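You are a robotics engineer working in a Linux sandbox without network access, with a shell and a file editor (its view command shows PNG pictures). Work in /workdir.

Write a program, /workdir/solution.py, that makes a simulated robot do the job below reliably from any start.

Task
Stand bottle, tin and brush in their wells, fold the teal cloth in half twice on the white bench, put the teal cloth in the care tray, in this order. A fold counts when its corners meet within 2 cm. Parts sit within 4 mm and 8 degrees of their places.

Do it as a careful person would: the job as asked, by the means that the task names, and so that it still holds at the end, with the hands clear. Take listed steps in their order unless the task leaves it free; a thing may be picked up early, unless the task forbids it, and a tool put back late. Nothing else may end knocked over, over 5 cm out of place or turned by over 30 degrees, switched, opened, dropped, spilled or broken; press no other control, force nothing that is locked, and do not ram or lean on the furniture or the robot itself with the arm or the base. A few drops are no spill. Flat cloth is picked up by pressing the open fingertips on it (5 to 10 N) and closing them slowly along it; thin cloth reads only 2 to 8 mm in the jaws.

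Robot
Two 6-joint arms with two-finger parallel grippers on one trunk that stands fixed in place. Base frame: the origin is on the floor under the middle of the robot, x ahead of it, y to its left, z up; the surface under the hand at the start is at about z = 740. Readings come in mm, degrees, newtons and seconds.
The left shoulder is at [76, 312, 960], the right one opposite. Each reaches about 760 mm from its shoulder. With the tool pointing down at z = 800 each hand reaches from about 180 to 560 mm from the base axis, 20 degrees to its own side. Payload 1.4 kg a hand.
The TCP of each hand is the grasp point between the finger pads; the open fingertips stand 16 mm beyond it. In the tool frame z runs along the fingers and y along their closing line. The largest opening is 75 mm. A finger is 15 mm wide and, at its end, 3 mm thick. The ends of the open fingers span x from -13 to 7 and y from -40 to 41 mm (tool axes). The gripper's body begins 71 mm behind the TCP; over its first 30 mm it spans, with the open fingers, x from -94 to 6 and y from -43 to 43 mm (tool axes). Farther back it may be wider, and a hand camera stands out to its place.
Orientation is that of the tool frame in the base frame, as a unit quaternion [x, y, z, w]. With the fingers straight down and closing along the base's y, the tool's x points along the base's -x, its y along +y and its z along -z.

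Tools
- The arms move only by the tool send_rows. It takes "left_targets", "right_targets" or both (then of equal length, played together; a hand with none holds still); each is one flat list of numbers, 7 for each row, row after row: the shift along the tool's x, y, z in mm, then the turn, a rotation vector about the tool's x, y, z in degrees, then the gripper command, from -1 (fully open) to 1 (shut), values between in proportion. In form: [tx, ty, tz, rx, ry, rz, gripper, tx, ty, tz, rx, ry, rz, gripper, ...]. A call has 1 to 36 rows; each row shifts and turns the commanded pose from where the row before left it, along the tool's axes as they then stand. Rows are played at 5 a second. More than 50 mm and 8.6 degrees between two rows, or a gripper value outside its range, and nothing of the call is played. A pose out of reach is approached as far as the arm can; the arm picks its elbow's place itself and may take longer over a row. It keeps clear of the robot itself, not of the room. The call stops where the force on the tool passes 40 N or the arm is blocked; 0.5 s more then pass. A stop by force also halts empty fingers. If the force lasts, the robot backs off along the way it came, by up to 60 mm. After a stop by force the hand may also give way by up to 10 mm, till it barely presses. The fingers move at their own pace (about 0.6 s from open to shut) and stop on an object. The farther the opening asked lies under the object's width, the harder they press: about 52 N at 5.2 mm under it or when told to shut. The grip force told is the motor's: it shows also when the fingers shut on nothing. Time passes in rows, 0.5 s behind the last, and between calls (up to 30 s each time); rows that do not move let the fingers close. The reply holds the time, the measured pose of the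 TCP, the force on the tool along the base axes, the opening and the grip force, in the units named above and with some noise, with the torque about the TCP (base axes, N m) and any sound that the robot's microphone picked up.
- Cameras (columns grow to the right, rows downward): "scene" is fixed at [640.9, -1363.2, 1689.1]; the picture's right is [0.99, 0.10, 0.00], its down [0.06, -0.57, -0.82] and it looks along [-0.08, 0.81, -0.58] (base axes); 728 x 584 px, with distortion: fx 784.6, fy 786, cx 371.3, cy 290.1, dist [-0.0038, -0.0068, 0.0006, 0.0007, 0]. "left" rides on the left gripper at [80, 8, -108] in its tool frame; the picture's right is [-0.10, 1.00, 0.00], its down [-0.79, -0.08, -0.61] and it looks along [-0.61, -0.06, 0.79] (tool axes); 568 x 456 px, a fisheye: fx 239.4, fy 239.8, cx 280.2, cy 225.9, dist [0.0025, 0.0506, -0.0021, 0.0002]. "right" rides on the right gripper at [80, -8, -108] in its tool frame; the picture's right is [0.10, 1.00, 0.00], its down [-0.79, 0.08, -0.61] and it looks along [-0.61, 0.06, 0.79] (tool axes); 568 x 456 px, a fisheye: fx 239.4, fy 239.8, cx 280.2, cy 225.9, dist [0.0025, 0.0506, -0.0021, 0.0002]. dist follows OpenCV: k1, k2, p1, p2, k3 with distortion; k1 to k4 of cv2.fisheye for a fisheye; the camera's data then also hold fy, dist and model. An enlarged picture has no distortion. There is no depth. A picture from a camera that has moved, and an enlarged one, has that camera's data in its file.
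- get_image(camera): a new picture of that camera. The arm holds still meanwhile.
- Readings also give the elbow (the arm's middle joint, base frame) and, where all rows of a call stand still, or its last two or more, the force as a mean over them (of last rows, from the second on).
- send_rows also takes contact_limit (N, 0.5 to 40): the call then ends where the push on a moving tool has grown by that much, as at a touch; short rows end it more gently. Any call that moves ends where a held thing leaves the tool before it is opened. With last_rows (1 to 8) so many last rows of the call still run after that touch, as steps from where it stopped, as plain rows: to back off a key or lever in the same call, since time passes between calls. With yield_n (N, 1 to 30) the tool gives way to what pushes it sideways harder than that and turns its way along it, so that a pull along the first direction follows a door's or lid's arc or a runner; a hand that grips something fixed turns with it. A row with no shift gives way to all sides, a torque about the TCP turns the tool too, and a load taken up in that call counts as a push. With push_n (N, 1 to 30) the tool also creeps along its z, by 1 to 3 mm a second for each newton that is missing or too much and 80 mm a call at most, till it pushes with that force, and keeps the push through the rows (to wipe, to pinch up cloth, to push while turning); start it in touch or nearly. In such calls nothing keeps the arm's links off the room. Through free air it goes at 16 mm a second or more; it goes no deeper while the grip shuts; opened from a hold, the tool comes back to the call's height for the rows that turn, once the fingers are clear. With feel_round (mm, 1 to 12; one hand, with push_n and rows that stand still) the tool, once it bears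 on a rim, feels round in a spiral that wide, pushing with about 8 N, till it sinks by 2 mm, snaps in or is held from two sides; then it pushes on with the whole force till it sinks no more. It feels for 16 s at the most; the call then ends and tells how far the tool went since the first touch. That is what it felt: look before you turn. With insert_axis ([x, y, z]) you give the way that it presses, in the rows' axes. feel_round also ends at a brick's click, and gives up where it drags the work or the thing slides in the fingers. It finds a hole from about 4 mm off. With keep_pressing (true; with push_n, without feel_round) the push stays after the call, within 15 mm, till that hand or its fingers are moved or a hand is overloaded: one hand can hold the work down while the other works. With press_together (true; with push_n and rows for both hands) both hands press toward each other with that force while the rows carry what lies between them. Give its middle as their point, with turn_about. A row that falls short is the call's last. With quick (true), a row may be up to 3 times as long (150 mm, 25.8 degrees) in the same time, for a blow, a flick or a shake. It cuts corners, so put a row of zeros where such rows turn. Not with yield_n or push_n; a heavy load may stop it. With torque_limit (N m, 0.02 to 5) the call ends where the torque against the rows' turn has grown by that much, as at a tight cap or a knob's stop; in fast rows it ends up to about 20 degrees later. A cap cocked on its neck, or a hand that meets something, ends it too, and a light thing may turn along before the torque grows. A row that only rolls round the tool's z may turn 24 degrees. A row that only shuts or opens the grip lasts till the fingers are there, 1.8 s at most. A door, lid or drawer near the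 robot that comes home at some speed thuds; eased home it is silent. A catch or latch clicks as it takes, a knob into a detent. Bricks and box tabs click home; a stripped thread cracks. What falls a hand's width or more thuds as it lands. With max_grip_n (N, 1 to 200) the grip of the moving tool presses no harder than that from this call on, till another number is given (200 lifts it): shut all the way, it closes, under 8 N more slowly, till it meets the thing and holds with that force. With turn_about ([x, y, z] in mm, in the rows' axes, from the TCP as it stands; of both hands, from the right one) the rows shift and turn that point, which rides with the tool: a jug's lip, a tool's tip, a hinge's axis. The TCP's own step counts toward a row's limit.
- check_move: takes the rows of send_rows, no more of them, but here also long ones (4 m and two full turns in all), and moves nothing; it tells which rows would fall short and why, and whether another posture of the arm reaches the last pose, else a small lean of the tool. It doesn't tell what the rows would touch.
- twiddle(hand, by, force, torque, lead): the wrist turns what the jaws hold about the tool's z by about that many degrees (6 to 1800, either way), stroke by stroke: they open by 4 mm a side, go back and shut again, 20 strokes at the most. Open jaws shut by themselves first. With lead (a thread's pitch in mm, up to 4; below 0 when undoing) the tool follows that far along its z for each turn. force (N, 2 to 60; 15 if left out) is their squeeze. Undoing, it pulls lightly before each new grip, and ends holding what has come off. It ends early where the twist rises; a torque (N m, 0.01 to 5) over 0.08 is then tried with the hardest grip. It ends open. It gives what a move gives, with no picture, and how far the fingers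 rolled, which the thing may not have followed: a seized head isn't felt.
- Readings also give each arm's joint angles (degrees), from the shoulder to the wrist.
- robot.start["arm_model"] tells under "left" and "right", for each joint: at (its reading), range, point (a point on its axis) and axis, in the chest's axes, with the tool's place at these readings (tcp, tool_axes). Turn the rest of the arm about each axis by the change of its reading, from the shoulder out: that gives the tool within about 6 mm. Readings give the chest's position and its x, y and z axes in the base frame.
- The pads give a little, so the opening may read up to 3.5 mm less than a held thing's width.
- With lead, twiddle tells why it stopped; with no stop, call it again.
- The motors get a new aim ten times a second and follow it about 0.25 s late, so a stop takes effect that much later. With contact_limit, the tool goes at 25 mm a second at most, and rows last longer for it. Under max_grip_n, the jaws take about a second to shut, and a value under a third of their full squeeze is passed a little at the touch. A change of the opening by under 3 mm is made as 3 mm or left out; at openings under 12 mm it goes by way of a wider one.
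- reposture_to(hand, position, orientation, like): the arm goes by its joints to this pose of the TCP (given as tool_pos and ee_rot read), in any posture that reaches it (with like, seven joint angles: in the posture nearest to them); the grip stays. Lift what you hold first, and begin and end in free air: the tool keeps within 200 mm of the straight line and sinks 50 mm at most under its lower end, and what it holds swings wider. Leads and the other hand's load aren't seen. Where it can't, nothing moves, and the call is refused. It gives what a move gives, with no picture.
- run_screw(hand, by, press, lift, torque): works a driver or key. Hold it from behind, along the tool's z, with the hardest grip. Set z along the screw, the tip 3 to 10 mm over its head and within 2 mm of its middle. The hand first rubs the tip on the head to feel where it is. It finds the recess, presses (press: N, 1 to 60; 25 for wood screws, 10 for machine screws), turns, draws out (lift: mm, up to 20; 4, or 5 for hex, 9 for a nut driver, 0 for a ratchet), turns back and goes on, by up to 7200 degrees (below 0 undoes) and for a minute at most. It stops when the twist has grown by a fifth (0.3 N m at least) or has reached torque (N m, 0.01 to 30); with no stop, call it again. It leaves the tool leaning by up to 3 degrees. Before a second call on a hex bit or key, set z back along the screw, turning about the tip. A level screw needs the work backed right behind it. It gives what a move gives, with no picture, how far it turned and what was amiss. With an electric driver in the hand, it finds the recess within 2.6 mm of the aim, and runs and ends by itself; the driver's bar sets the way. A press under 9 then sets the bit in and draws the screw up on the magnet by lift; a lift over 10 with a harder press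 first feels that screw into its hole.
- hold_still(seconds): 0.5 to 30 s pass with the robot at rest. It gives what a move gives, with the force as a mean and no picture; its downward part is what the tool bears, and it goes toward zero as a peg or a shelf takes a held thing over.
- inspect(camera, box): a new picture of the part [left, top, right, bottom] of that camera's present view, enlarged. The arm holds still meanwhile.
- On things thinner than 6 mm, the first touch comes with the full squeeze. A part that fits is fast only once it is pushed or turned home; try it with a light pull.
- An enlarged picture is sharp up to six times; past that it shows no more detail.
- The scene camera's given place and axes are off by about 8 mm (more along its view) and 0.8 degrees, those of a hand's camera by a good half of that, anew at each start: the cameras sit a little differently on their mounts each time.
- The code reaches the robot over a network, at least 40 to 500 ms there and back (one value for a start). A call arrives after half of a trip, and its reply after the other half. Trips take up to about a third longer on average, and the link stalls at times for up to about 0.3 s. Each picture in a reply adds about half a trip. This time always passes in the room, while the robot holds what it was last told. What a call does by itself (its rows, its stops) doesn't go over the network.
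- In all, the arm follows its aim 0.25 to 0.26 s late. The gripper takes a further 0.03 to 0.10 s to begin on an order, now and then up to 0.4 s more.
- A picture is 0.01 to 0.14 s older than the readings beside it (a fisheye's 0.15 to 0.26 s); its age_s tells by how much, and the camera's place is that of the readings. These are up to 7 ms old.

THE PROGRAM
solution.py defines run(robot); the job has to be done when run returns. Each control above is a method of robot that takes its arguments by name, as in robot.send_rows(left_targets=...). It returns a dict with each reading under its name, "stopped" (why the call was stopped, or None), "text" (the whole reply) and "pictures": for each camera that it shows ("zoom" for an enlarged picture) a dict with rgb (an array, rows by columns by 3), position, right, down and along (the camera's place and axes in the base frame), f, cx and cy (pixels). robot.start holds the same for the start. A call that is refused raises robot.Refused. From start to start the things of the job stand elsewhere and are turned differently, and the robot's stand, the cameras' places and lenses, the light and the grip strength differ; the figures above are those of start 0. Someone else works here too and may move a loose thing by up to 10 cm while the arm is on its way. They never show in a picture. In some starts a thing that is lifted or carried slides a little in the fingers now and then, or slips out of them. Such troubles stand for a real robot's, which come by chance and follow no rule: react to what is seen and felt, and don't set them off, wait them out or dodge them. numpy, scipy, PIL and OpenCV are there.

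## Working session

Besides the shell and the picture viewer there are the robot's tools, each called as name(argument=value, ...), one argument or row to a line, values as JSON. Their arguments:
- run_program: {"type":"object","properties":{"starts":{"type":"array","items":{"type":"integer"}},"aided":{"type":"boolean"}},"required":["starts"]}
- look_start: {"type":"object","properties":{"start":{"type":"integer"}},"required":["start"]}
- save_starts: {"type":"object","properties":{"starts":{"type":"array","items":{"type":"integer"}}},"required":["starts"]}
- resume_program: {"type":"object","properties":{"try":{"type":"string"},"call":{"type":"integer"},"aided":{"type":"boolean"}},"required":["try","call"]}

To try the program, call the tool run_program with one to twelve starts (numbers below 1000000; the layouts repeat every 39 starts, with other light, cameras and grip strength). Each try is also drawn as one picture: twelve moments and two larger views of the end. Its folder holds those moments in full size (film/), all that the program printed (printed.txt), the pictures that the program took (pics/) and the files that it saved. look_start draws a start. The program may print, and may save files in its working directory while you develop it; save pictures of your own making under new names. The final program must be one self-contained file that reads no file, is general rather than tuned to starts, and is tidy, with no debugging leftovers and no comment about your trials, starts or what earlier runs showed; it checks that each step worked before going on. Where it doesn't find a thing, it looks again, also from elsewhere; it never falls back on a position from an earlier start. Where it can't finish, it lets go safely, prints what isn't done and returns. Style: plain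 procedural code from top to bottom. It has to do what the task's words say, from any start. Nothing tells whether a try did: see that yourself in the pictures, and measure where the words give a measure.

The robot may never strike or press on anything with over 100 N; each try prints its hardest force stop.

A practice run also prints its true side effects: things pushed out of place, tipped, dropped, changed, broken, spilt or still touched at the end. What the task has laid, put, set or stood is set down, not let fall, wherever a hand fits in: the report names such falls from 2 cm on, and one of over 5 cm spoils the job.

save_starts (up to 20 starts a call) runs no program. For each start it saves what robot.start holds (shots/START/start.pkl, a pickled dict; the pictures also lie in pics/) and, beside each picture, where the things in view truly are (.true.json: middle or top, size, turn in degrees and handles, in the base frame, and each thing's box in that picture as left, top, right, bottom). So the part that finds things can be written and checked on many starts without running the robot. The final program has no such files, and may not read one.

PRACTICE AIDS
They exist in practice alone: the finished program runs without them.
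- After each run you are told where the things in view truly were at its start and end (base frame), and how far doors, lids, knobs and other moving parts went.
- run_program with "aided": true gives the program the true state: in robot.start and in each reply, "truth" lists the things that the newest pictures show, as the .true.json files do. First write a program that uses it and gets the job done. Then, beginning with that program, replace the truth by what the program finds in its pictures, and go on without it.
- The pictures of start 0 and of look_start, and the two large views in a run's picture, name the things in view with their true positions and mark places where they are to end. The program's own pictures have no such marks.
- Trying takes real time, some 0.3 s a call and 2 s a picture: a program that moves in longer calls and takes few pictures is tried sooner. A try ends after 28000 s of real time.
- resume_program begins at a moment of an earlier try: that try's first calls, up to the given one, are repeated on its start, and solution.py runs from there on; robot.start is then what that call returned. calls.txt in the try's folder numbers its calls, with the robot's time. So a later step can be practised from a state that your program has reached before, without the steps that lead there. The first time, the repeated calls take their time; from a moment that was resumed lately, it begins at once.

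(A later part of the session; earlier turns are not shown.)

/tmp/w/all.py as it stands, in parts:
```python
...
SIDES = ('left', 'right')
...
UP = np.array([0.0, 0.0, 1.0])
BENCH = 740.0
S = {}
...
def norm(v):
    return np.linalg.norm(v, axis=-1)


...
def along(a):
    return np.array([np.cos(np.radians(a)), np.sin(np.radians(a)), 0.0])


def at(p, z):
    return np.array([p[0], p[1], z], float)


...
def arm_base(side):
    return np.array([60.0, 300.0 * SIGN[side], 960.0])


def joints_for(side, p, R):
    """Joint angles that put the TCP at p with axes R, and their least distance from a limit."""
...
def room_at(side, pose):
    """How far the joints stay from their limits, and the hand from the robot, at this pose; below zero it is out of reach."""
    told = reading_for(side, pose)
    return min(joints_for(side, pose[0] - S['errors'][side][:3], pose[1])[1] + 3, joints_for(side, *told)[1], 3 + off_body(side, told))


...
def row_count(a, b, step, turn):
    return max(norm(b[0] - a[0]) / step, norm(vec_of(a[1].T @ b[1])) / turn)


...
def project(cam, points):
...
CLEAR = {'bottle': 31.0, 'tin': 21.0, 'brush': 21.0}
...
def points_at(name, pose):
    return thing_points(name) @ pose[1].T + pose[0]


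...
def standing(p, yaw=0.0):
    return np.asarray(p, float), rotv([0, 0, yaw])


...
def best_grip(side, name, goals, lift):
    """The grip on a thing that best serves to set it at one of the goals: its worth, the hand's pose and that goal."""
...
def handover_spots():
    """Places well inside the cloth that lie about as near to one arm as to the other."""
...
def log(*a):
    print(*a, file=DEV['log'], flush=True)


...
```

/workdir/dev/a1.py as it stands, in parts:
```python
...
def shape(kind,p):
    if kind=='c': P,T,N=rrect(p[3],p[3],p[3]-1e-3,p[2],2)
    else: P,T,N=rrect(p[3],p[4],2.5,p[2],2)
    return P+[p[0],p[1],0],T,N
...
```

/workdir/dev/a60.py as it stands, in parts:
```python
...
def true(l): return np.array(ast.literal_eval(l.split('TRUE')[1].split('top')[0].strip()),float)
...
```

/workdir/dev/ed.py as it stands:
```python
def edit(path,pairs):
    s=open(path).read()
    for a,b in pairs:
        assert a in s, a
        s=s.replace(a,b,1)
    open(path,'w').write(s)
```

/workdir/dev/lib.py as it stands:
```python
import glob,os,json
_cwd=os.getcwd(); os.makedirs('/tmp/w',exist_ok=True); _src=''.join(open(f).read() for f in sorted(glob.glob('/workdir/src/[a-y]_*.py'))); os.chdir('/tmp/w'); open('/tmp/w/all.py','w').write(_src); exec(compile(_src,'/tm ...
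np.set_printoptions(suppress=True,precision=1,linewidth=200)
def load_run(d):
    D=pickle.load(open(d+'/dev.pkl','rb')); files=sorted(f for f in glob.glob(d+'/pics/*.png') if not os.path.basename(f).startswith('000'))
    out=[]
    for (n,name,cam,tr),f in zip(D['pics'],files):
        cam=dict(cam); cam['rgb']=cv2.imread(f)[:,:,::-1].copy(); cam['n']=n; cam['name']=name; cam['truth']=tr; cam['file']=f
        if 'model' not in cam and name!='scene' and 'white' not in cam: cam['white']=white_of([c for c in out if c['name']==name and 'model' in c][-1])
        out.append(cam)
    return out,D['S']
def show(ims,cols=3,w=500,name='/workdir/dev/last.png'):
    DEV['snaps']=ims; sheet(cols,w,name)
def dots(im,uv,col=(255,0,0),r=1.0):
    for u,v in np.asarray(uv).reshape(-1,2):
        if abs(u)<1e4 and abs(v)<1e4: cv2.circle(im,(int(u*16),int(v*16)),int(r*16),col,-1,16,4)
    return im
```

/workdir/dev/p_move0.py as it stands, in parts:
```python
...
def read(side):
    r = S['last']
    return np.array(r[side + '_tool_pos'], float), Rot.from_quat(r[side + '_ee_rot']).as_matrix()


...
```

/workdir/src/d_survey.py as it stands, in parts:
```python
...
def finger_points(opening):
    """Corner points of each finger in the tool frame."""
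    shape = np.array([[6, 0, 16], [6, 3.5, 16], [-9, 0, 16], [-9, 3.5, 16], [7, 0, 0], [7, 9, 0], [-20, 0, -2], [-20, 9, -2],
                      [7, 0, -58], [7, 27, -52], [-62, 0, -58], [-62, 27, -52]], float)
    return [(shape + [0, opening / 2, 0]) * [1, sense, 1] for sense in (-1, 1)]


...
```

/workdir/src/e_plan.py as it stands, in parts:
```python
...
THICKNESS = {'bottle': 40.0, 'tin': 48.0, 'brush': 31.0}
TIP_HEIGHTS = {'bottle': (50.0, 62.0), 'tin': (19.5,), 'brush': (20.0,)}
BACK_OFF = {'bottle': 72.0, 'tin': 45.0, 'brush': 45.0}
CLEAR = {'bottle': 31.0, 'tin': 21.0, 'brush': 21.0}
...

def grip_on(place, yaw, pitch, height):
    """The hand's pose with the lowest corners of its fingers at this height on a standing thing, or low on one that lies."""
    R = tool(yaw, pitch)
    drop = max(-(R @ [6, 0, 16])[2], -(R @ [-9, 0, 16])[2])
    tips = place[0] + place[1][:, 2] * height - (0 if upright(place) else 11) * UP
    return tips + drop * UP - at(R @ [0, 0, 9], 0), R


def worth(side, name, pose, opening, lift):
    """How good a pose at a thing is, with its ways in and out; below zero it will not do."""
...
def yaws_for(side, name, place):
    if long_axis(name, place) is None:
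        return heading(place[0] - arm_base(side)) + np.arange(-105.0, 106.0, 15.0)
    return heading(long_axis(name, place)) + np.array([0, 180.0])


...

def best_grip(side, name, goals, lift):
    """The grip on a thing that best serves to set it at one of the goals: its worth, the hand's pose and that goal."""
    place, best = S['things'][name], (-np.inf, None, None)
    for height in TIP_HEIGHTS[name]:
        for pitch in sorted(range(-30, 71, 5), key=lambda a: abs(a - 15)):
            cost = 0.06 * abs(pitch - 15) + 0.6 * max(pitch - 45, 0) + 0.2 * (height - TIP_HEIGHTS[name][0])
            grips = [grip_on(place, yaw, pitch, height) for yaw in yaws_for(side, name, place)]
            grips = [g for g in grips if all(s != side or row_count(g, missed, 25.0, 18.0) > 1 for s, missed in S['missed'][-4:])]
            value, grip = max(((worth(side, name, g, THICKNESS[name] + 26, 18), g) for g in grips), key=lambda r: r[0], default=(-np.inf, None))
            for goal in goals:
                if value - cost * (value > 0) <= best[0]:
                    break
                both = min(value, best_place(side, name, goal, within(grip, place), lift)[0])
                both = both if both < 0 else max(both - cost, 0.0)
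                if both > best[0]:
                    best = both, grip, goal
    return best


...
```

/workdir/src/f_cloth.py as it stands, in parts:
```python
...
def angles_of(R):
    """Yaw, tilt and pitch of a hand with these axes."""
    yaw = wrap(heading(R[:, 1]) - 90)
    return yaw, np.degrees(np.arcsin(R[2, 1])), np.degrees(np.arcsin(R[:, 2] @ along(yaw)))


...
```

```bash
cd /workdir && python3 - <<'EOF'
import cv2,numpy as np
fs=['runs/100_start3037/pics/240_left.png','runs/100_start3037/pics/241_zoom.png','runs/100_start3037/pics/245_zoom.png','runs/099_start3041/pics/157_left.png','runs/099_start3041/pics/158_zoom.png','runs/099_start3041/pics/162_zoom.png']
ims=[]
for f in fs:
    i=cv2.imread(f); k=min(500/i.shape[1],400/i.shape[0]); j=cv2.resize(i,None,fx=k,fy=k,interpolation=cv2.INTER_AREA); im=np.zeros((400,500,3),np.uint8); im[:j.shape[0],:j.shape[1]]=j[:400,:500]; ims.append(im)
cv2.imwrite('dev/m.png',np.vstack([np.hstack(ims[:3]),np.hstack(ims[3:])]))
EOF
cat src/c_see.py
```

```text
# ---------------------------------------------------------------- cameras and edges

def axes_of(cam):
    return np.array([cam['right'], cam['down'], cam['along']])


def placed(cam, position, axes):
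    return {**cam, 'position': position, 'right': axes[0], 'down': axes[1], 'along': axes[2]}


def moved(cam, x):
    """The camera shifted by x[:3] and turned by x[3:6]."""
    return placed(cam, cam['position'] + x[:3], axes_of(cam) @ rotv(x[3:6]).T)


def project(cam, points):
    d = (np.asarray(points, float) - cam['position']) @ axes_of(cam).T
    if cam.get('model') == 'fisheye':
        rho = np.maximum(norm(d[..., :2]), 1e-9)
        t = np.arctan2(rho, d[..., 2])
        xy = d[..., :2] * (t * np.polyval([*cam['dist'][::-1], 1], t * t) / rho)[..., None]
    else:
        xy = d[..., :2] / np.maximum(d[..., 2:], 1.0)
        if cam.get('dist') is not None:
            k1, k2, p1, p2, k3 = cam['dist']
            x, y = np.clip(xy[..., 0], -1, 1), np.clip(xy[..., 1], -1, 1)
            r2 = x * x + y * y
            g = r2 * (k1 + r2 * (k2 + r2 * k3))
            xy = xy + np.stack([x * g + 2 * p1 * x * y + p2 * (r2 + 2 * x * x), y * g + p1 * (r2 + 2 * y * y) + 2 * p2 * x * y], -1)
    return xy * [cam['f'], cam.get('fy', cam['f'])] + [cam['cx'], cam['cy']]


def rays(cam, uv):
    xy = (np.asarray(uv, float) - [cam['cx'], cam['cy']]) / [cam['f'], cam.get('fy', cam['f'])]
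    if cam.get('model') == 'fisheye':
        rho = np.maximum(norm(xy), 1e-9)
        t = rho
        for _ in range(12):
            t = (t + rho / np.polyval([*cam['dist'][::-1], 1], t * t)) / 2
        d = np.concatenate([xy * (np.sin(t) / rho)[..., None], np.cos(t)[..., None]], -1)
    else:
        if cam.get('dist') is not None:
            xy = cv2.undistortPoints(xy.reshape(-1, 1, 2), np.eye(3), np.asarray(cam['dist'], float)).reshape(xy.shape)
        d = np.concatenate([xy, np.ones_like(xy[..., :1])], -1)
    return unit(d @ axes_of(cam))


def on_level(cam, uv, z):
    d = rays(cam, uv)
    return cam['position'] + d * ((z - cam['position'][2]) / np.minimum(d[..., 2:], -0.02))


def in_view(cam, uv, margin=4):
    h, w = cam['rgb'].shape[:2]
    ok = (uv[..., 0] > margin) & (uv[..., 0] < w - 1 - margin) & (uv[..., 1] > margin) & (uv[..., 1] < h - 1 - margin)
    return ok & (norm(uv - [cam['cx'], cam['cy']]) < 272) if cam.get('model') == 'fisheye' else ok


def sample(image, uv):
    uv = np.asarray(uv, np.float32)
    flat = uv.ndim == 2
    uv = uv[:, None] if flat else uv
    out = cv2.remap(image, uv[..., 0].copy(), uv[..., 1].copy(), cv2.INTER_LINEAR)
    return out[:, 0] if flat else out


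def level_grid(centre, half, res):
    """Points on the level of centre; columns run along x and rows along y."""
    gx, gy = np.meshgrid(np.arange(-half[0], half[0] + res / 2, res), np.arange(-half[1], half[1] + res / 2, res))
    return np.stack([gx, gy, 0 * gx], -1) + centre


def white_of(cam):
    """The colour of the bench in a picture."""
    if 'white' not in cam:
        some = cv2.GaussianBlur(cam['rgb'], (0, 0), 0.8)[::4, ::4].reshape(-1, 3).astype(np.float32)
        pale = some[some.min(1) > 0.68 * some.max(1)]
        pale = pale if len(pale) > 50 else some
        light = pale.sum(1)
        cam['white'] = np.maximum(np.median(pale[(light >= np.percentile(light, 85)) & (light <= np.percentile(light, 98))], 0), 1)
    return cam['white']


def colours(cam):
    """The picture with the white of the bench scaled to one."""
    if 'colours' not in cam:
        cam['colours'] = cv2.GaussianBlur(cam['rgb'].astype(np.float32), (0, 0), 0.8) / white_of(cam)
    return cam['colours']


def tealness(c):
    r, g, b = c[..., 0], c[..., 1], c[..., 2]
    return np.minimum(g - r, 2 * (g - b) + 0.4 * g) / (g + 0.1)


def steepest(cam, image, uv, n, reach, either=False):
    """Looks from pixels along their normals for the steepest rise of image. Gives the pixels found and the rises."""
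    steps = np.arange(-reach - 3, reach + 3.1, 0.5)
    rise = 2 * gaussian_filter1d(sample(image, uv[:, None] + steps[None, :, None] * n[:, None]), 2, axis=1, order=1)
    rise = np.abs(rise) if either else rise
    k, i = np.argmax(rise[:, 6:-6], 1) + 6, np.arange(len(uv))
    a, b, c = rise[i, k - 1], rise[i, k], rise[i, k + 1]
    hits = uv + (steps[k] + 0.25 * np.clip((a - c) / np.minimum(a - 2 * b + c, -1e-9), -1, 1))[:, None] * n
    return hits, b * (in_view(cam, hits) & (b >= a) & (b >= c))


def edge_search(cam, image, points, tangents, inward, reach):
    """Looks across a model's edges for the steepest rise of image inward. Gives pixels, their normals and the rises."""
    uv = project(cam, points)
    t = unit(project(cam, points + tangents) - uv)
    n = np.stack([-t[:, 1], t[:, 0]], -1)
    n *= np.where(np.sum((project(cam, points + inward) - uv) * n, 1) < 0, -1, 1)[:, None]
    hits, rise = steepest(cam, image, uv, n, reach)
    return hits, n, rise


def rounded_box(hx, hy, r, step):
    """Points round a level rectangle with round corners, and their inward normals."""
    points, inward = [], []
    for k, (sx, sy) in enumerate([(1, 1), (-1, 1), (-1, -1), (1, -1)]):
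        centre = np.array([sx * (hx - r), sy * (hy - r), 0.0])
        for a in np.linspace(0, 90, max(2, int(1.6 * r / step)), endpoint=False):
            points.append(centre + r * along(90 * k + a))
            inward.append(-along(90 * k + a))
        for s in np.arange(0, 2 * ((hy if k % 2 else hx) - r), step):
            points.append(centre + r * along(90 * k + 90) + s * along(90 * k + 180))
            inward.append(-along(90 * k + 90))
    return np.array(points), np.array(inward)


def as_mounted(side, cam, pose, errors):
    """The hand's camera where it truly is, from where it is told to be with the hand reading pose."""
    p, R = true_pose(side, pose, errors)
    turn = R @ pose[1].T
    return placed(cam, p + turn @ (cam['position'] - pose[0]) + R @ errors[10:13], axes_of(cam) @ (rotv(R @ errors[13:16]) @ turn).T)


def picture(robot, name, box=None):
    """A new picture of a camera, or of a part of its view, with the camera where it truly is."""
    if box is None:
        told = note(robot.get_image(camera=name))['pictures'][name]
    else:
        told = note(robot.inspect(camera=name, box=box))['pictures']['zoom']
    told = {k: np.asarray(v, float) if k in ('position', 'right', 'down', 'along') else v for k, v in told.items()}
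    if name == 'scene':
        cam = moved(told, S.get('scene_error', np.zeros(6)))
    else:
        cam = as_mounted(name, told, reading(name), S['errors'][name])
        cam.update(side=name, reading=reading(name), hand=where(name), opening=width(name))
    cam['told'] = {k: v for k, v in told.items() if k != 'rgb'}
    if box is None:
        S[name + '_view'] = cam
    elif name != 'scene':
        cam['white'] = white_of(S[name + '_view'])
    log_picture(name, cam)  #DEV
    return cam


def close_up(robot, name, points):
    """An enlarged picture that takes in these points."""
    cam = S[name + '_view']
    if name != 'scene':
        cam = as_mounted(name, cam['told'], cam['reading'], S['errors'][name])
        p, R = true_pose(name, S[name + '_view']['reading'])
        points = (np.asarray(points) - where(name)[0]) @ where(name)[1] @ R.T + p
    h, w = S[name + '_view']['rgb'].shape[:2]
    uv = project(cam, points)
    low = np.clip(uv.min(0) - 4, 0, [w - 41, h - 41])
    high = np.clip(uv.max(0) + 4, low + 40, [w - 1, h - 1])
    return picture(robot, name, [int(low[0]), int(low[1]), int(high[0]), int(high[1])])


def around(centre, half, height=0.0):
    return np.array([[sx * half, sy * half, z] for sx in (-1, 1) for sy in (-1, 1) for z in (0, height)]) + centre
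```

View /workdir/dev/m.png

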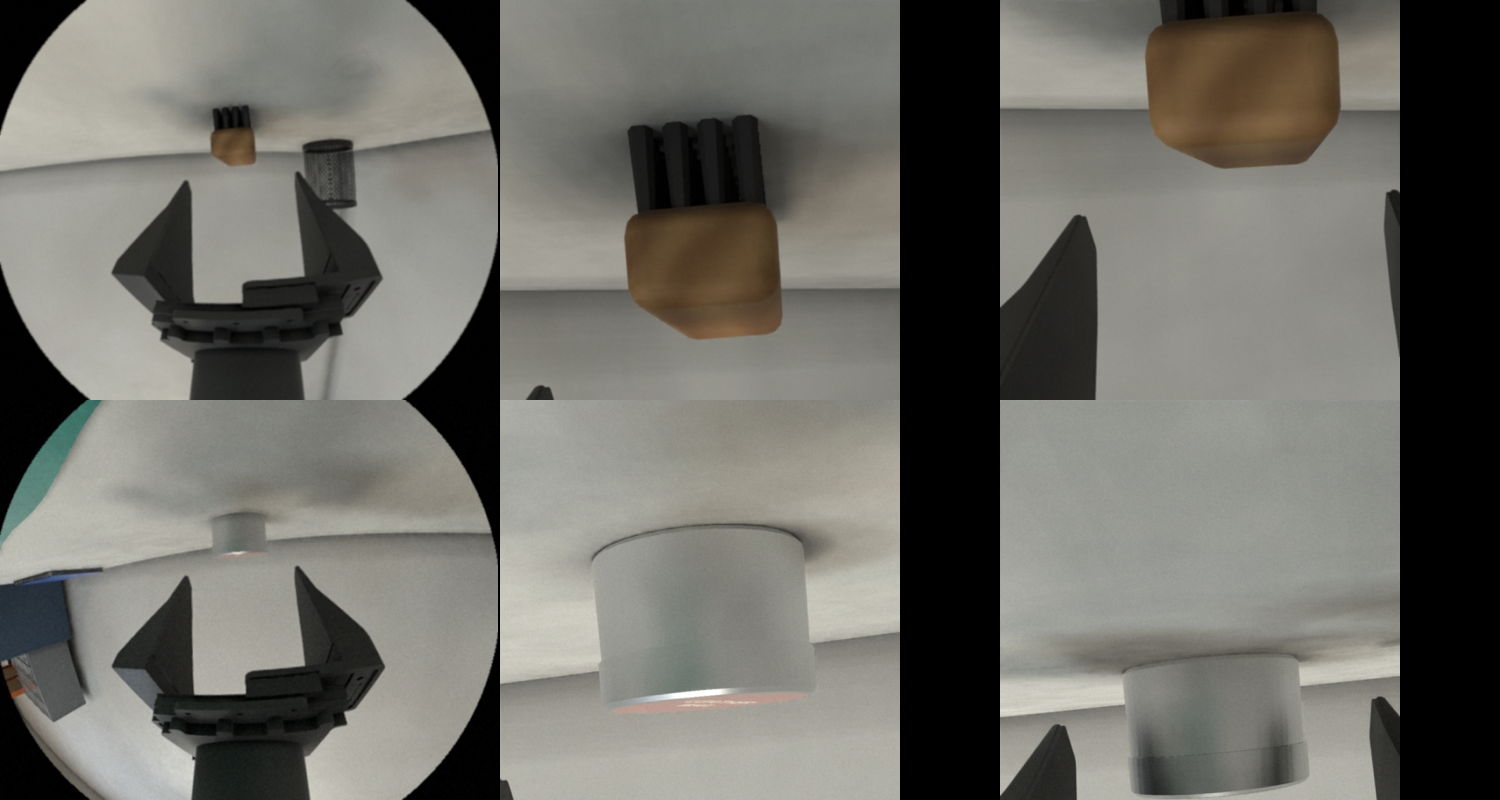

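```bash
cd /workdir && cat > dev/a90.py <<'EOF'
exec(open('dev/lib.py').read())
cams,S0=load_run('runs/100_start3037'); S.update(S0)
ims=[]
for c in cams:
    if c['n'] in (207,208,211,212,215):
        tr=c['truth']['upholstery brush']
        im=c['rgb'].copy()
        pose=standing([740.8,376.9,741.7],26)
        if 'tag' in c: pose=c['tag'][2]
        dots(im,project(c,points_at('brush',pose)),(255,0,0),1.5)
        f=np.concatenate(finger_points(c['opening']))@c['hand'][1].T+c['hand'][0]
        dots(im,project(c,f),(0,255,0),2)
        print(c['n'],c['file'],c['position'],c['hand'][0],angles_of(c['hand'][1]),joints_for('left',*c['reading']),c.get('age_s'),c['f'])
        ims.append(im)
show(ims,3,560)
print(S['errors'])
EOF
python3 dev/a90.py; grep -n "def angles_of" -A12 src/*.py; grep -n "def finger_points" -A40 src/d_survey.py
```

```text
207 runs/100_start3037/pics/236_left.png [574.  313.8 914.3] [699.8 362.3 922. ] (np.float64(25.90050263189889), np.float64(-0.5300165346680588), np.float64(55.55585369766614)) (array([ -2.9,  59.1,  45.5,  26.7, 107.3,  16.8]), np.float64(9.868744781373252)) 0.232 239.4
208 runs/100_start3037/pics/237_zoom.png [573.9 313.8 914.3] [699.8 362.3 922. ] (np.float64(25.90050263189889), np.float64(-0.5300165346680588), np.float64(55.55585369766614)) (array([ -2.9,  59.1,  45.5,  26.7, 107.3,  16.8]), np.float64(9.868744781373252)) 0.233 833.7
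211 runs/100_start3037/pics/240_left.png [574.  312.  797.8] [699.9 361.1 804.6] (np.float64(26.070258617152945), np.float64(-0.17758949769336368), np.float64(55.26436515986903)) (array([ -2.7,  66.7,  57.6,   7.4, 107.7,  16.8]), np.float64(15.927340938239695)) 0.224 239.4
212 runs/100_start3037/pics/241_zoom.png [574.  312.  797.8] [699.9 361.1 804.6] (np.float64(26.070258617152945), np.float64(-0.17758949769336368), np.float64(55.26436515986903)) (array([ -2.7,  66.7,  57.6,   7.4, 107.7,  16.8]), np.float64(15.927340938239695)) 0.217 994.7
215 runs/100_start3037/pics/245_zoom.png [602.  325.2 757.6] [731.4 374.  769.9] (np.float64(26.005517193820964), np.float64(0.28626462416724296), np.float64(54.32542655790695)) (array([ -3.8,  86.5,  24.9,  21.2, 106.8,  16. ]), np.float64(-0.4299912670769439)) 0.212 816.2
{'left': array([-17.7, -12.5,  -1.4,   0.2,  -0.7,  -0.1,  -4.5,   1.3,  -2.8,   0.4,   1.8,   3.3,   1.1,   0. ,  -0.7,  -0.1]), 'right': array([ 4.8, -4.8,  1.7, -0.5,  0.9, -0.1,  1.6,  1. ,  0.4,  0.3, -1.3,  2.6,  2.6,  0.1, -0.3, -0. ])}
src/f_cloth.py:143:def angles_of(R):
src/f_cloth.py-144-    """Yaw, tilt and pitch of a hand with these axes."""
src/f_cloth.py-145-    yaw = wrap(heading(R[:, 1]) - 90)
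src/f_cloth.py-146-    return yaw, np.degrees(np.arcsin(R[2, 1])), np.degrees(np.arcsin(R[:, 2] @ along(yaw)))
src/f_cloth.py-147-
src/f_cloth.py-148-
src/f_cloth.py-149-def carry(robot, tracks, step=16.0, opening=None):
src/f_cloth.py-150-    """Takes the fingertips through their points, each with a yaw and perhaps a tilt and a pitch, which gives way to what their reach asks."""
src/f_cloth.py-151-    rows = {}
src/f_cloth.py-152-    for s in tracks:
src/f_cloth.py-153-        p, R = true_pose(s, S['aim'][s])
src/f_cloth.py-154-        yaw, tilt, pitch = angles_of(R)
src/f_cloth.py-155-        rows[s] = [np.r_[p - tips_at(np.zeros(3), yaw, pitch, tilt)[0], yaw, tilt, pitch]]
227:def finger_points(opening):
228-    """Corner points of each finger in the tool frame."""
229-    shape = np.array([[6, 0, 16], [6, 3.5, 16], [-9, 0, 16], [-9, 3.5, 16], [7, 0, 0], [7, 9, 0], [-20, 0, -2], [-20, 9, -2],
230-                      [7, 0, -58], [7, 27, -52], [-62, 0, -58], [-62, 27, -52]], float)
231-    return [(shape + [0, opening / 2, 0]) * [1, sense, 1] for sense in (-1, 1)]
232-
233-
234-def hand_mask(cam):
235-    """The part of a hand's picture that the hand itself may cover."""
236-    if 'hand_mask' not in cam:
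237-        mask = np.zeros(cam['rgb'].shape[:2], np.uint8)
238-        p, R = cam['hand']
239-        body = np.array([[x, y, z] for x in (-94, 7) for y in (-46, 46) for z in (-58, -100)], float)
240-        for part in (*finger_points(cam['opening']), body):
241-            edges = (part[:, None, None] + (part[None, :, None] - part[:, None, None]) * np.linspace(0, 1, 6)[:, None]).reshape(-1, 3)
242-            edges = edges[(edges @ R.T + p - cam['position']) @ cam['along'] > 10]
243-            cv2.fillConvexPoly(mask, cv2.convexHull(np.round(project(cam, edges @ R.T + p)).astype(np.int32)), 1)
244-        size = 2 * int(cam['f'] / 100) + 1
245-        cam['hand_mask'] = cv2.dilate(mask, np.ones((size, size)))
246-    return cam['hand_mask']
247-
248-
249-def behind_hand(cam, uv):
250-    return sample(hand_mask(cam), uv) > 0 if 'hand' in cam else np.zeros(len(uv), bool)
251-
252-
253-def spot_fingertip(cam, guess):
254-    """The pixel of the point of a dark finger that stands up into the picture near guess, or None."""
255-    uv = np.stack(np.meshgrid(np.arange(-30, 30, 0.25), np.arange(-34, 34, 0.25)), -1) + guess
256-    light = cv2.GaussianBlur(cam['rgb'].max(2).astype(np.float32), (0, 0), 0.6)
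257-    window = cv2.remap(light, uv[..., 0].astype(np.float32), uv[..., 1].astype(np.float32), cv2.INTER_CUBIC)
258-    dark, bright = np.percentile(window[-30:], 8), np.median(window[:100])
259-    labels = cv2.connectedComponents((window < (dark + bright) / 2).astype(np.uint8))[1]
260-    if bright < 2.2 * dark or not labels[-1].any():
261-        return None
262-    finger = labels == np.bincount(labels[-1][labels[-1] > 0]).argmax()
263-    top = np.nonzero(finger.any(1))[0][0]
264-    if not (8 < top < 225 and 18 < finger[top + 12].sum() < 34 and 42 < finger[top + 40].sum() < 60):
265-        return None
266-    return np.array([uv[top + 6][finger[top + 6], 0].mean(), uv[top, 0, 1]])
267-
```

View /workdir/dev/last.png

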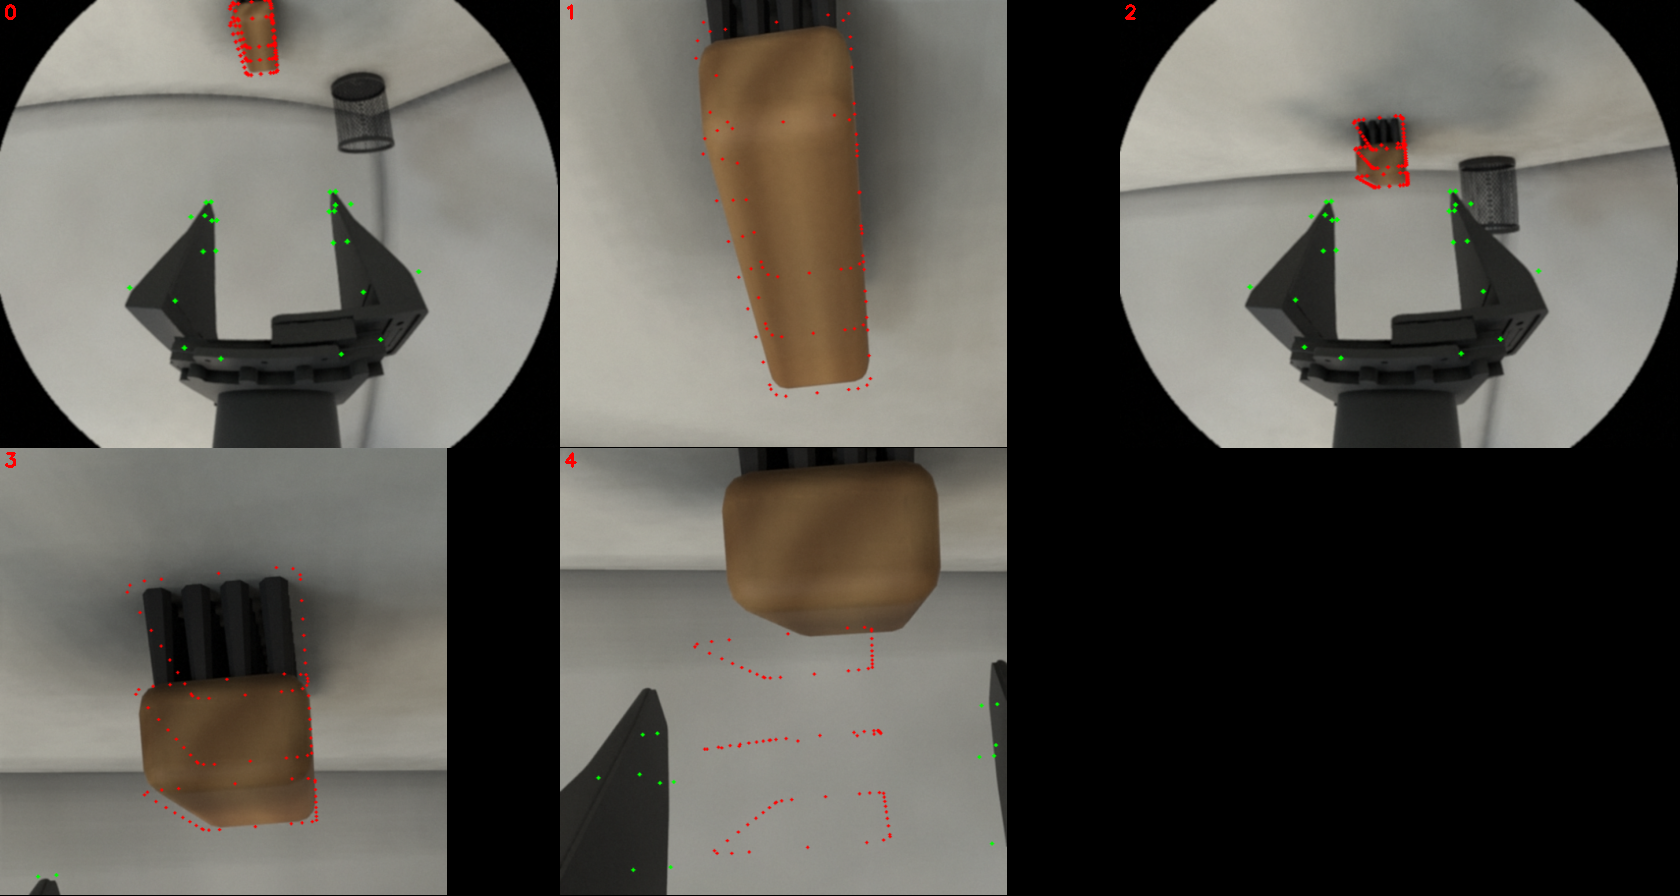

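```bash
cd /workdir && cat > dev/a91.py <<'EOF'
import glob,json,re,numpy as np,os
np.set_printoptions(suppress=True,precision=0,linewidth=200)
L={}
for f in sorted(glob.glob('shots/*/pics/*scene*.true.json')):
    n=int(f.split('/')[1])%39
    if n in L: continue
    T=json.load(open(f)); T=T if isinstance(T,list) else T.get('things',T)
    L[n]={t['name']:t for t in T if 'centre' in t}
print(len(L)); print(L[0]['wax tin'])
for name in ('polish bottle','wax tin','upholstery brush'):
    rows=[]
    for n,t in sorted(L.items()):
        c=np.array(t[name]['centre'][:2]); v=c-[60,300]; w=c-[60,-300]
        yaw=t[name].get('turn',t[name].get('yaw',0))
        rows.append([n,*c,np.hypot(*v),np.hypot(*w),np.degrees(np.arctan2(v[1],v[0])),(yaw+90)%180-90,(yaw-np.degrees(np.arctan2(v[1],v[0]))+90)%180-90])
    rows=np.array(rows); print(name); print(rows[np.argsort(-rows[:,3])][:16 if 'brush' not in name else 39])
# moves seen in aided logs
print('moves')
for f in sorted(glob.glob('runs/*/log.txt')):
    last={}; held={}
    for l in open(f):
        m=re.match(r'\s+FIT (free|held) (\w+) .*true \[([-\d.]+), ([-\d.]+), ([-\d.]+)\]',l)
        if m:
            k,name=m.group(1),m.group(2); p=np.array([float(m.group(i)) for i in (3,4,5)])
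            if k=='held': held[name]=True
            elif name in last and not held.get(name) and np.linalg.norm(p-last[name])>25:
                print(f.split('/')[1],name,last[name],p,'d',p[:2]-last[name][:2],round(np.linalg.norm(p-last[name])),'r',round(np.hypot(*(p[:2]-[60,300]))))
            if k=='free': held[name]=False; last[name]=p
EOF
python3 dev/a91.py
```

```text
39
{'name': 'wax tin', 'centre': [521.0, 271.0, 756.0], 'size': [48.0, 48.0, 32.0], 'yaw': -97.0, 'tilt': 0, 'foot_top_z': [740.0, 772.0], 'box': [378, 204, 398, 226]}
polish bottle
[[ 20. 772. 242. 714. 895.  -5. -77. -72.]
 [ 36. 754. 149. 710. 827. -12. -33. -21.]
 [ 11. 714. 231. 658. 842.  -6.  45.  51.]
 [ 19. 704. 311. 644. 888.   1.  -9. -10.]
 [ 26. 686. 290. 626. 860.  -1. -56. -55.]
 [  5. 652. 180. 604. 762. -11. -18.  -7.]
 [ 18. 661. 293. 601. 844.  -1.  30.  31.]
 [ 30. 655. 358. 598. 887.   6.   3.  -3.]
 [ 29. 638. 326. 579. 852.   3. -21. -24.]
 [ 23. 605. 286. 545. 800.  -1. -81. -80.]
 [ 12. 594. 247. 537. 764.  -6.  59.  65.]
 [  9. 583. 402. 533. 875.  11.  16.   5.]
 [ 16. 586. 256. 528. 765.  -5.  77.  82.]
 [ 33. 585. 282. 525. 784.  -2. -73. -71.]
 [ 25. 579. 240. 522. 749.  -7.   8.  15.]
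 [ 21. 577. 257. 519. 760.  -5. -68. -63.]]
wax tin
[[ 38. 712. 150. 669. 792. -13.  19.  32.]
 [ 32. 687. 378. 632. 923.   7.   2.  -5.]
 [  6. 678. 179. 630. 782. -11.  28.  39.]
 [ 16. 649. 351. 591. 878.   5. -86.  89.]
 [  7. 633. 413. 584. 915.  11. -57. -68.]
 [ 27. 617. 320. 557. 833.   2. -17. -19.]
 [ 17. 593. 334. 534. 828.   4.  -3.  -7.]
 [ 11. 586. 246. 529. 758.  -6.  82.  88.]
 [  3. 574. 391. 522. 861.  10.  14.   4.]
 [ 20. 569. 413. 521. 876.  13.  44.  31.]
 [ 13. 569. 365. 513. 837.   7.  34.  27.]
 [ 37. 561. 242. 504. 738.  -7. -51. -44.]
 [ 14. 545. 179. 500. 682. -14. -86. -72.]
 [ 19. 540. 374. 486. 827.   9. -51. -60.]
 [  0. 521. 271. 462. 734.  -4.  83.  87.]
 [  2. 505. 276. 446. 728.  -3.  -7.  -4.]]
upholstery brush
[[ 13. 701. 131. 663. 772. -15.   0.  15.]
 [ 28. 698. 212. 644. 818.  -8. -43. -35.]
 [ 34. 643. 392. 590. 905.   9.  28.  19.]
 [  0. 617. 298. 557. 817.  -0.  25.  25.]
 [ 26. 568. 287. 508. 776.  -1.  66.  67.]
 [ 38. 538. 304. 478. 770.   0.  16.  16.]
 [ 24. 501. 413. 455. 838.  14. -51. -65.]
 [  4. 508. 349. 451. 789.   6.  19.  13.]
 [  9. 430. 552. 448. 929.  34.  23. -11.]
 [ 12. 503. 270. 444. 722.  -4.  -4.  -0.]
 [ 25. 481. 412. 436. 827.  15. -48. -63.]
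 [ 29. 474. 435. 435. 844.  18. -43. -61.]
 [ 20. 495. 292. 435. 735.  -1.  69.  70.]
 [ 32. 445. 485. 427. 874.  26.  10. -16.]
 [ 14. 483. 282. 423. 719.  -2.  86.  88.]
 [ 37. 478. 366. 423. 786.   9. -28. -37.]
 [  2. 419. 324. 360. 720.   4.  65.  61.]
 [ 21. 390. 304. 330. 688.   1.  -8.  -9.]
 [ 16. 385. 261. 327. 648.  -7.  58.  65.]
 [  7. 387. 293. 327. 677.  -1.  -1.   0.]
 [  6. 380. 351. 324. 725.   9. -85.  86.]
 [ 18. 373. 378. 323. 747.  14. -85.  81.]
 [ 27. 381. 302. 321. 682.   0.  52.  52.]
 [ 11. 379. 310. 319. 688.   2.  76.  74.]
 [ 33. 372. 333. 314. 706.   6. -79. -85.]
 [  5. 372. 318. 313. 692.   3.  73.  70.]
 [ 10. 343. 429. 311. 782.  25.  73.  48.]
 [ 23. 364. 285. 304. 659.  -3. -42. -39.]
 [ 36. 353. 233. 301. 608. -13.  68.  81.]
 [ 30. 344. 345. 288. 705.   9.  17.   8.]
 [ 31. 320. 422. 287. 767.  25. -87.  68.]
 [  8. 343. 289. 283. 653.  -2.  25.  27.]
 [ 22. 325. 354. 270. 706.  12.  81.  69.]
 [  3. 317. 338. 260. 688.   8. -60. -68.]
 [  1. 310. 366. 259. 711.  15.  51.  36.]
 [ 15. 314. 306. 254. 657.   1.  44.  43.]
 [ 35. 300. 381. 253. 722.  19.  31.  12.]
 [ 19. 285. 386. 241. 722.  21.  18.  -3.]
 [ 17. 284. 359. 232. 696.  15. -53. -68.]]
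moves
019_start1 tin [392. 289. 756.] [440. 211. 756.] d [ 48. -78.] 92 r 390
019_start38 brush [538. 304. 758.] [461. 302. 758.] d [-77.  -2.] 77 r 401
019_start7 bottle [ 296. -297.  950.] [ 293. -297.  897.] d [-3.  0.] 53 r 641
019_start7 bottle [ 293. -297.  897.] [ 464. -366.  892.] d [171. -69.] 184 r 779
019_start7 bottle [ 464. -366.  892.] [ 443. -139.  888.] d [-21. 227.] 228 r 583
019_start7 bottle [ 443. -139.  888.] [236. -89. 892.] d [-207.   50.] 213 r 427
035_start16 brush [385. 261. 758.] [461. 295. 758.] d [76. 34.] 83 r 401
035_start24 tin [374. 463. 756.] [339. 391. 756.] d [-35. -72.] 80 r 293
038_start15 tin [424. 284. 756.] [434. 355. 756.] d [10. 71.] 72 r 378
038_start7 brush [387. 293. 758.] [470. 305. 758.] d [83. 12.] 84 r 410
062_start34 tin [446. 465. 756.] [406. 538. 756.] d [-40.  73.] 83 r 420
062_start37 brush [479. 366. 758.] [421. 402. 758.] d [-58.  36.] 68 r 375
063_start12 tin [290. 280. 756.] [339. 214. 756.] d [ 49. -66.] 82 r 292
063_start38 brush [538. 304. 758.] [479. 308. 758.] d [-59.   4.] 59 r 419
072_start40 brush [310. 366. 758.] [312. 270. 758.] d [  2. -96.] 96 r 254
072_start82 brush [508. 349. 758.] [589. 393. 758.] d [81. 44.] 92 r 537
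081_start1055 tin [505. 276. 756.] [553. 319. 756.] d [48. 43.] 64 r 493
082_start1055 brush [419. 324. 758.] [478. 363. 758.] d [59. 39.] 71 r 423
088_start59 tin [553. 358. 756.] [575. 306. 756.] d [ 22. -52.] 56 r 515
088_start76 tin [561. 242. 756.] [468. 277. 756.] d [-93.  35.] 99 r 409
089_start2003 tin [545. 179. 756.] [627. 221. 756.] d [82. 42.] 92 r 572
089_start39 tin [521. 271. 756.] [463. 255. 756.] d [-58. -16.] 60 r 406
090_start1003 tin [283. 331. 756.] [291. 267. 756.] d [  8. -64.] 64 r 233
090_start39 tin [521. 271. 756.] [459. 269. 756.] d [-62.  -2.] 62 r 400
090_start46 tin [633. 413. 756.] [620. 481. 756.] d [-13.  68.] 69 r 589
093_start2999 brush [300. 381. 758.] [393. 365. 758.] d [ 93. -16.] 94 r 339
093_start3009 brush [380. 351. 758.] [323. 327. 758.] d [-57. -24.] 62 r 264
098_start3010 tin [633. 413. 756.] [624. 324. 756.] d [ -9. -89.] 89 r 565
098_start3024 brush [390. 304. 758.] [360. 249. 758.] d [-30. -55.] 63 r 304
098_start3026 tin [478. 248. 756.] [436. 300. 756.] d [-42.  52.] 67 r 376
100_start3037 brush [643. 392. 758.] [735. 387. 758.] d [92. -5.] 92 r 681
```

```bash
cd /workdir && cat > dev/a92.py <<'EOF'
exec(open('dev/lib.py').read())
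import time
cams,S0=load_run('runs/100_start3037'); S.update(S0)
S['errors']={s:np.zeros(16) for s in SIDES}; S['missed']=[]
base={k:v for k,v in S['things'].items() if k!='brush'}
def val(name,r,a,delta):
    S['things']={k:v for k,v in base.items() if k!=name}
    S['things'][name]=standing(at(arm_base('left')+r*along(a),BENCH),a+delta)
    v,g,goal=best_grip('left',name,handover_spots(),CLEAR[name])
    return v,g
t=time.time()
for name,deltas,rs in (('tin',(0,),(640,660,680,690,700,710)),('bottle',(0,),(700,715,730,745)),('brush',(0,20,35,50,65,90),(480,520,560,600,640,670,690))):
    for d in deltas:
        out=[]
        for r in rs:
            v,g=val(name,r,0,d)
            out.append(f'{r}:{v:5.1f} p{angles_of(g[1])[2]:.0f} room{room_at("left",g):.0f}')
        print(name,d,' | '.join(out),round(time.time()-t),flush=True)
EOF
python3 dev/a92.py; grep -h "PLAN" runs/0[6-9]*/log.txt | awk '{ if ($4<15) print }' | cut -c1-100 | head -40
```

```text
tin 0 640: 24.0 p45 room17 | 660: 21.3 p45 room10 | 680: 17.5 p50 room10 | 690: 14.0 p50 room5 | 700:  3.2 p55 room8 | 710:  0.0 p55 room2 4
bottle 0 700: 13.8 p60 room14 | 715:  9.7 p60 room8 | 730:  3.6 p65 room7 | 745: -2.5 p70 room5 8
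brush 0 480: 24.7 p15 room25 | 520: 24.7 p15 room15 | 560: 24.1 p25 room16 | 600: 23.5 p35 room17 | 640: 22.9 p45 room17 | 670: 19.6 p50 room13 | 690: 14.0 p50 room5 18
brush 20 480: 24.7 p15 room25 | 520: 24.7 p15 room15 | 560: 24.1 p25 room15 | 600: 23.5 p35 room15 | 640: 22.9 p45 room14 | 670: 17.2 p50 room10 | 690:  3.2 p55 room8 25
brush 35 480: 24.7 p15 room24 | 520: 24.4 p20 room19 | 560: 23.8 p30 room18 | 600: 23.2 p40 room16 | 640: 19.3 p50 room13 | 670:  2.3 p55 room7 | 690: -8.7 p60 room3 32
brush 50 480: 24.6 p15 room23 | 520: 24.3 p20 room17 | 560: 23.4 p35 room17 | 600: 21.1 p45 room12 | 640:  0.1 p55 room5 | 670:-32.5 p70 room4 | 690:-64.8 p70 room-15 38
brush 65 480: 24.2 p15 room22 | 520: 23.5 p25 room16 | 560: 20.9 p45 room13 | 600: -8.7 p60 room2 | 640:-72.4 p70 room-22 | 670:-95.4 p70 room-45 | 690:-111.5 p70 room-62 45
brush 90 480: 23.5 p15 room20 | 520: 14.9 p10 room7 | 560:-79.6 p10 room-28 | 600:-113.2 p10 room-61 | 640:-149.3 p10 room-97 | 670:-177.9 p10 room-126 | 690:-197.7 p10 room-146 47
PLAN brush right 9.55497571762568 [439.4 -87.7 741.5] [ 602.6 -393.5  744. ]
PLAN brush right 10.28786765739882 [468.1  -9.3 741.5] [ 615.1 -402.5  744. ]
PLAN bottle left 11.243070099432316 [780.9 254.5 740.1] [426.5 -17.7 741.5]
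PLAN brush right 13.086539965867463 [426.7 -17.6 741.5] [ 609.9 -320.9  744. ]
PLAN brush right 10.833269085391999 [398.  -16.  741.5] [ 598.6 -383.2  744. ]
PLAN brush right 10.735129246106776 [386.6 -72.  741.8] [ 598.6 -383.2  744. ]
PLAN brush right 8.52353267992095 [421.7  36.3 741.5] [ 608.9 -234.2  744. ]
PLAN brush right 7.241560643194142 [433.6  27.  741.5] [ 605.6 -238.   744. ]
PLAN bottle left 7.433227456579196 [749.1 141.8 739.8] [416.5 -16.9 741.5]
PLAN brush right 7.709458837859148 [418.6 -17.9 741.5] [ 594.8 -438.8  744. ]
PLAN brush right 9.54535868053759 [439.7 -94.6 741.5] [ 592.3 -386.4  744. ]
PLAN brush right 7.948616206764371 [417.2 -74.7 741.5] [ 594.1 -327.6  744. ]
PLAN bottle left 11.597339899261225 [765.4 233.2 739.5] [412.3 -12.  741.5]
PLAN brush right 13.304268064788912 [412.8 -13.6 741.5] [ 598.1 -344.   744. ]
PLAN tin right 0.01333333333333335 [ 413.9 -240.2  763.8] [378.3  -9.9 741.5]
PLAN tin left 11.80080223021398 [382.4 -86.2 758.9] [375.1  18.5 741.5]
PLAN brush right 10.951507301581033 [449.1 -10.1 741.5] [ 603.3 -374.1  744. ]
PLAN bottle left 7.454786369660134 [758.9 149.3 739.9] [427.1 -10.  741.5]
PLAN tin right 13.66248873646424 [451.9 196.  739.6] [ 606.9 -350.   744. ]
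PLAN brush right 7.9785443729461845 [430.  -11.7 741.5] [ 606.2 -431.5  744. ]
PLAN brush right 6.091942931411959 [456.  -20.9 741.5] [ 615.3 -438.3  744. ]
PLAN brush right 8.595818473790944 [410.2  34.8 741.5] [ 600.7 -237.6  744. ]
PLAN brush right 5.751307201976951 [447.6 -19.4 741.5] [ 609.  -436.9  744. ]
PLAN brush right 11.04130571539415 [451.9  -9.7 741.5] [ 603.3 -374.1  744. ]
PLAN brush right 6.075663841288167 [458.4 -21.1 741.5] [ 615.3 -438.3  744. ]
PLAN brush right 9.662844131257152 [441.4 -96.3 741.5] [ 592.3 -386.4  744. ]
PLAN brush right 5.8744676837563095 [447.7 -20.  741.5] [ 609.  -436.9  744. ]
PLAN brush right 7.984097725138413 [414.9 -74.2 741.5] [ 594.1 -327.6  744. ]
PLAN bottle left 11.598337689597727 [765.4 233.2 739.5] [412.3 -12.  741.5]
PLAN brush right 13.212414527325919 [414.3 -14.1 741.5] [ 598.1 -344.   744. ]
PLAN brush right 10.4529258377194 [429.2 -91.2 741.5] [ 612.1 -383.8  744. ]
PLAN brush right 6.051433898748501 [455.5 -19.8 741.5] [ 615.3 -438.3  744. ]
PLAN brush right 10.521264147946505 [430.7 -91.5 741.5] [ 611.7 -383.3  744. ]
PLAN brush right 9.614155804813084 [440.7 -94.7 741.5] [ 592.3 -386.4  744. ]
PLAN brush right 9.60571918336333 [397.2  12.6 741.5] [ 592.3 -386.5  744. ]
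PLAN brush right 9.60632074328203 [395.2 -93.2 741.5] [ 592.3 -386.5  744. ]
PLAN brush right 7.959727862711291 [417.5 -73.7 741.5] [ 594.1 -327.6  744. ]
PLAN bottle left 11.728764557983382 [765.5 233.4 739.3] [412.3 -12.  741.5]
PLAN brush right 13.187258203969934 [411.3 -12.3 741.5] [ 598.1 -344.   744. ]
PLAN brush right 5.926961549848025 [459.1 -19.2 741.5] [ 617.1 -437.9  744. ]
```

```bash
cd /workdir && cp -r src src_v5 && python3 - <<'EOF'
import sys; sys.path.insert(0,'dev'); from ed import edit
edit('src/e_plan.py',[
("""TIP_HEIGHTS = {'bottle': (50.0, 62.0), 'tin': (19.5,), 'brush': (20.0,)}
""","""# Where each thing may be gripped: the height of the fingertips, and how far they stop short of its middle.
GRIP_SPOTS = {'bottle': [(50.0, 0), (62.0, 0)], 'tin': [(19.5, 0)], 'brush': [(20.0, 0), (20.0, 16), (20.0, 30)]}
"""),
("def grip_on(place, yaw, pitch, height):","def grip_on(place, yaw, pitch, height, short=0.0):"),
("return tips + drop * UP - at(R @ [0, 0, 9], 0), R","return tips + drop * UP - at(R @ [0, 0, 9], 0) - short * along(yaw), R"),
("""    for height in TIP_HEIGHTS[name]:
        for pitch in sorted(range(-30, 71, 5), key=lambda a: abs(a - 15)):
            cost = 0.06 * abs(pitch - 15) + 0.6 * max(pitch - 45, 0) + 0.2 * (height - TIP_HEIGHTS[name][0])
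            grips = [grip_on(place, yaw, pitch, height) for yaw in yaws_for(side, name, place)]
            grips = [g for g in grips if all(s != side or row_count(g, missed, 25.0, 18.0) > 1 for s, missed in S['missed'][-4:])]
            value, grip = max(((worth(side, name, g, THICKNESS[name] + 26, 18), g) for g in grips), key=lambda r: r[0], default=(-np.inf, None))
""","""    for height, short in GRIP_SPOTS[name]:
        if short and not (far_out(side, name) and goals and goals[0][1] is None):
            continue
        for pitch in sorted(range(-30, 71, 5), key=lambda a: abs(a - 15)):
            cost = 0.06 * abs(pitch - 15) + 0.6 * max(pitch - 45, 0) + 0.2 * (height - GRIP_SPOTS[name][0][0]) + 0.15 * short
            grips = [grip_on(place, yaw, pitch, height, short) for yaw in yaws_for(side, name, place)]
            value, grip = max(((grip_worth(side, name, g), g) for g in grips), key=lambda r: r[0])
"""),
("""def best_grip(side, name, goals, lift):
""","""def far_out(side, name, reach=500):
    return norm((S['things'][name][0] - arm_base(side))[:2]) > reach


def grip_worth(side, name, grip):
    \"\"\"The worth of a grip, which comes last among those that will do if one like it has lately failed.\"\"\"
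    value = worth(side, name, grip, THICKNESS[name] + 26, 18)
    misses = sum(s == side and row_count(grip, missed, 25.0, 18.0) <= 1 for s, missed in S['missed'][-4:])
    return min(value, 0.0) - 5 * misses if misses else value


def best_grip(side, name, goals, lift):
"""),
])
EOF
grep -n TIP_HEIGHTS src/*.py; python3 dev/a92.py 2>&1 | sed 's/  */ /g'; grep -n "def park" -A14 src/d_survey.py; grep -n "def get_bearings" -A40 src/d_survey.py
```

```text
tin 0 640: 24.0 p45 room17 | 660: 21.3 p45 room10 | 680: 17.5 p50 room10 | 690: 14.0 p50 room5 | 700: 3.2 p55 room8 | 710: 0.0 p55 room2 5
bottle 0 700: 13.8 p60 room14 | 715: 9.7 p60 room8 | 730: 3.6 p65 room7 | 745: -2.5 p70 room5 9
brush 0 480: 24.7 p15 room25 | 520: 24.7 p15 room15 | 560: 24.1 p25 room16 | 600: 23.5 p35 room17 | 640: 22.9 p45 room17 | 670: 20.4 p45 room13 | 690: 16.8 p45 room10 20
brush 20 480: 24.7 p15 room25 | 520: 24.7 p15 room15 | 560: 24.1 p25 room15 | 600: 23.5 p35 room15 | 640: 22.9 p45 room14 | 670: 18.2 p45 room14 | 690: 14.6 p50 room12 30
brush 35 480: 24.7 p15 room24 | 520: 24.4 p20 room19 | 560: 23.8 p30 room18 | 600: 23.2 p40 room16 | 640: 19.3 p50 room13 | 670: 12.6 p50 room10 | 690: 0.0 p55 room2 38
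brush 50 480: 24.6 p15 room23 | 520: 24.3 p20 room17 | 560: 23.4 p35 room17 | 600: 21.1 p45 room12 | 640: 8.8 p50 room6 | 670:-20.7 p65 room3 | 690:-52.4 p70 room-2 46
brush 65 480: 24.2 p15 room22 | 520: 23.5 p25 room16 | 560: 20.9 p45 room13 | 600: -8.7 p60 room2 | 640:-72.4 p70 room-22 | 670:-95.4 p70 room-45 | 690:-111.3 p70 room-61 54
brush 90 480: 23.5 p15 room20 | 520: 14.9 p10 room7 | 560:-79.2 p0 room-27 | 600:-112.8 p0 room-61 | 640:-148.9 p0 room-97 | 670:-177.5 p0 room-126 | 690:-197.3 p0 room-146 59
157:def park_pose(side, points, rank=0):
158-    """A pose high over the near edge of the bench at which the arm hides the least of these points, or the next best."""
159-    poses = [(at(arm_base(side) + r * along(-SIGN[side] * a), 1000.0), tool(-SIGN[side] * a, 8))
160-             for r in (190, 260) for a in ((0, -25, 25) if side == 'left' else (0, -25, -50, -75, 25))]
161-    poses.sort(key=lambda pose: 0.01 * (abs(pose[0][1] - arm_base(side)[1]) - pose[0][0]) - min(hides(side, pose, points), 30))
162-    return poses[rank]
163-
164-
165-def patch(centre, half):
166-    return level_grid(at(centre, BENCH), (half, half), half / 3).reshape(-1, 3)
167-
168-
169-def bench_points(half=(240, 480), step=60.0):
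170-    return level_grid(np.array([520.0, 30.0, BENCH]), half, step).reshape(-1, 3)
171-
--
173:def park(robot, sides, points=None, rank=0):
174-    poses = {s: park_pose(s, bench_points() if points is None else points, rank) for s in sides}
175-    ways = {s: [over(s, where(s)), pose] if where(s)[0][2] < SAFE - 15 else [pose] for s, pose in poses.items()
176-            if row_count(where(s), pose, 20.0, 10.0) > 1}
177-    if ways:
178-        travel(robot, ways)
179-
180-
181-def survey(robot):
182-    """Finds the tray and the open cloth, and rights the scene camera by their sizes. Gives whether it did."""
183-    cam = picture(robot, 'scene')
184-    rim, ok = cloth_rim(cam)
185-    if len(rim) < 300:
186-        return False
187-    cloth_cam = close_up(robot, 'scene', np.r_[rim + [15, 15, 0], rim - [15, 15, 0]])
380:def get_bearings(robot):
381-    """Surveys the bench and fits the errors of both arms. Gives whether it did."""
382-    picture(robot, 'scene')
383-    for rank in range(4):
384-        park(robot, SIDES, rank=rank)
385-        if survey(robot):
386-            S['sightings'] = {s: [] for s in SIDES}
387-            told = []
388-            for side in SIDES:
389-                told.append(calibrate(robot, side))
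390-                park(robot, [side], rank=rank)
391-            if all(told) and cloth_in_place(robot):
392-                return True
393-    return False
```

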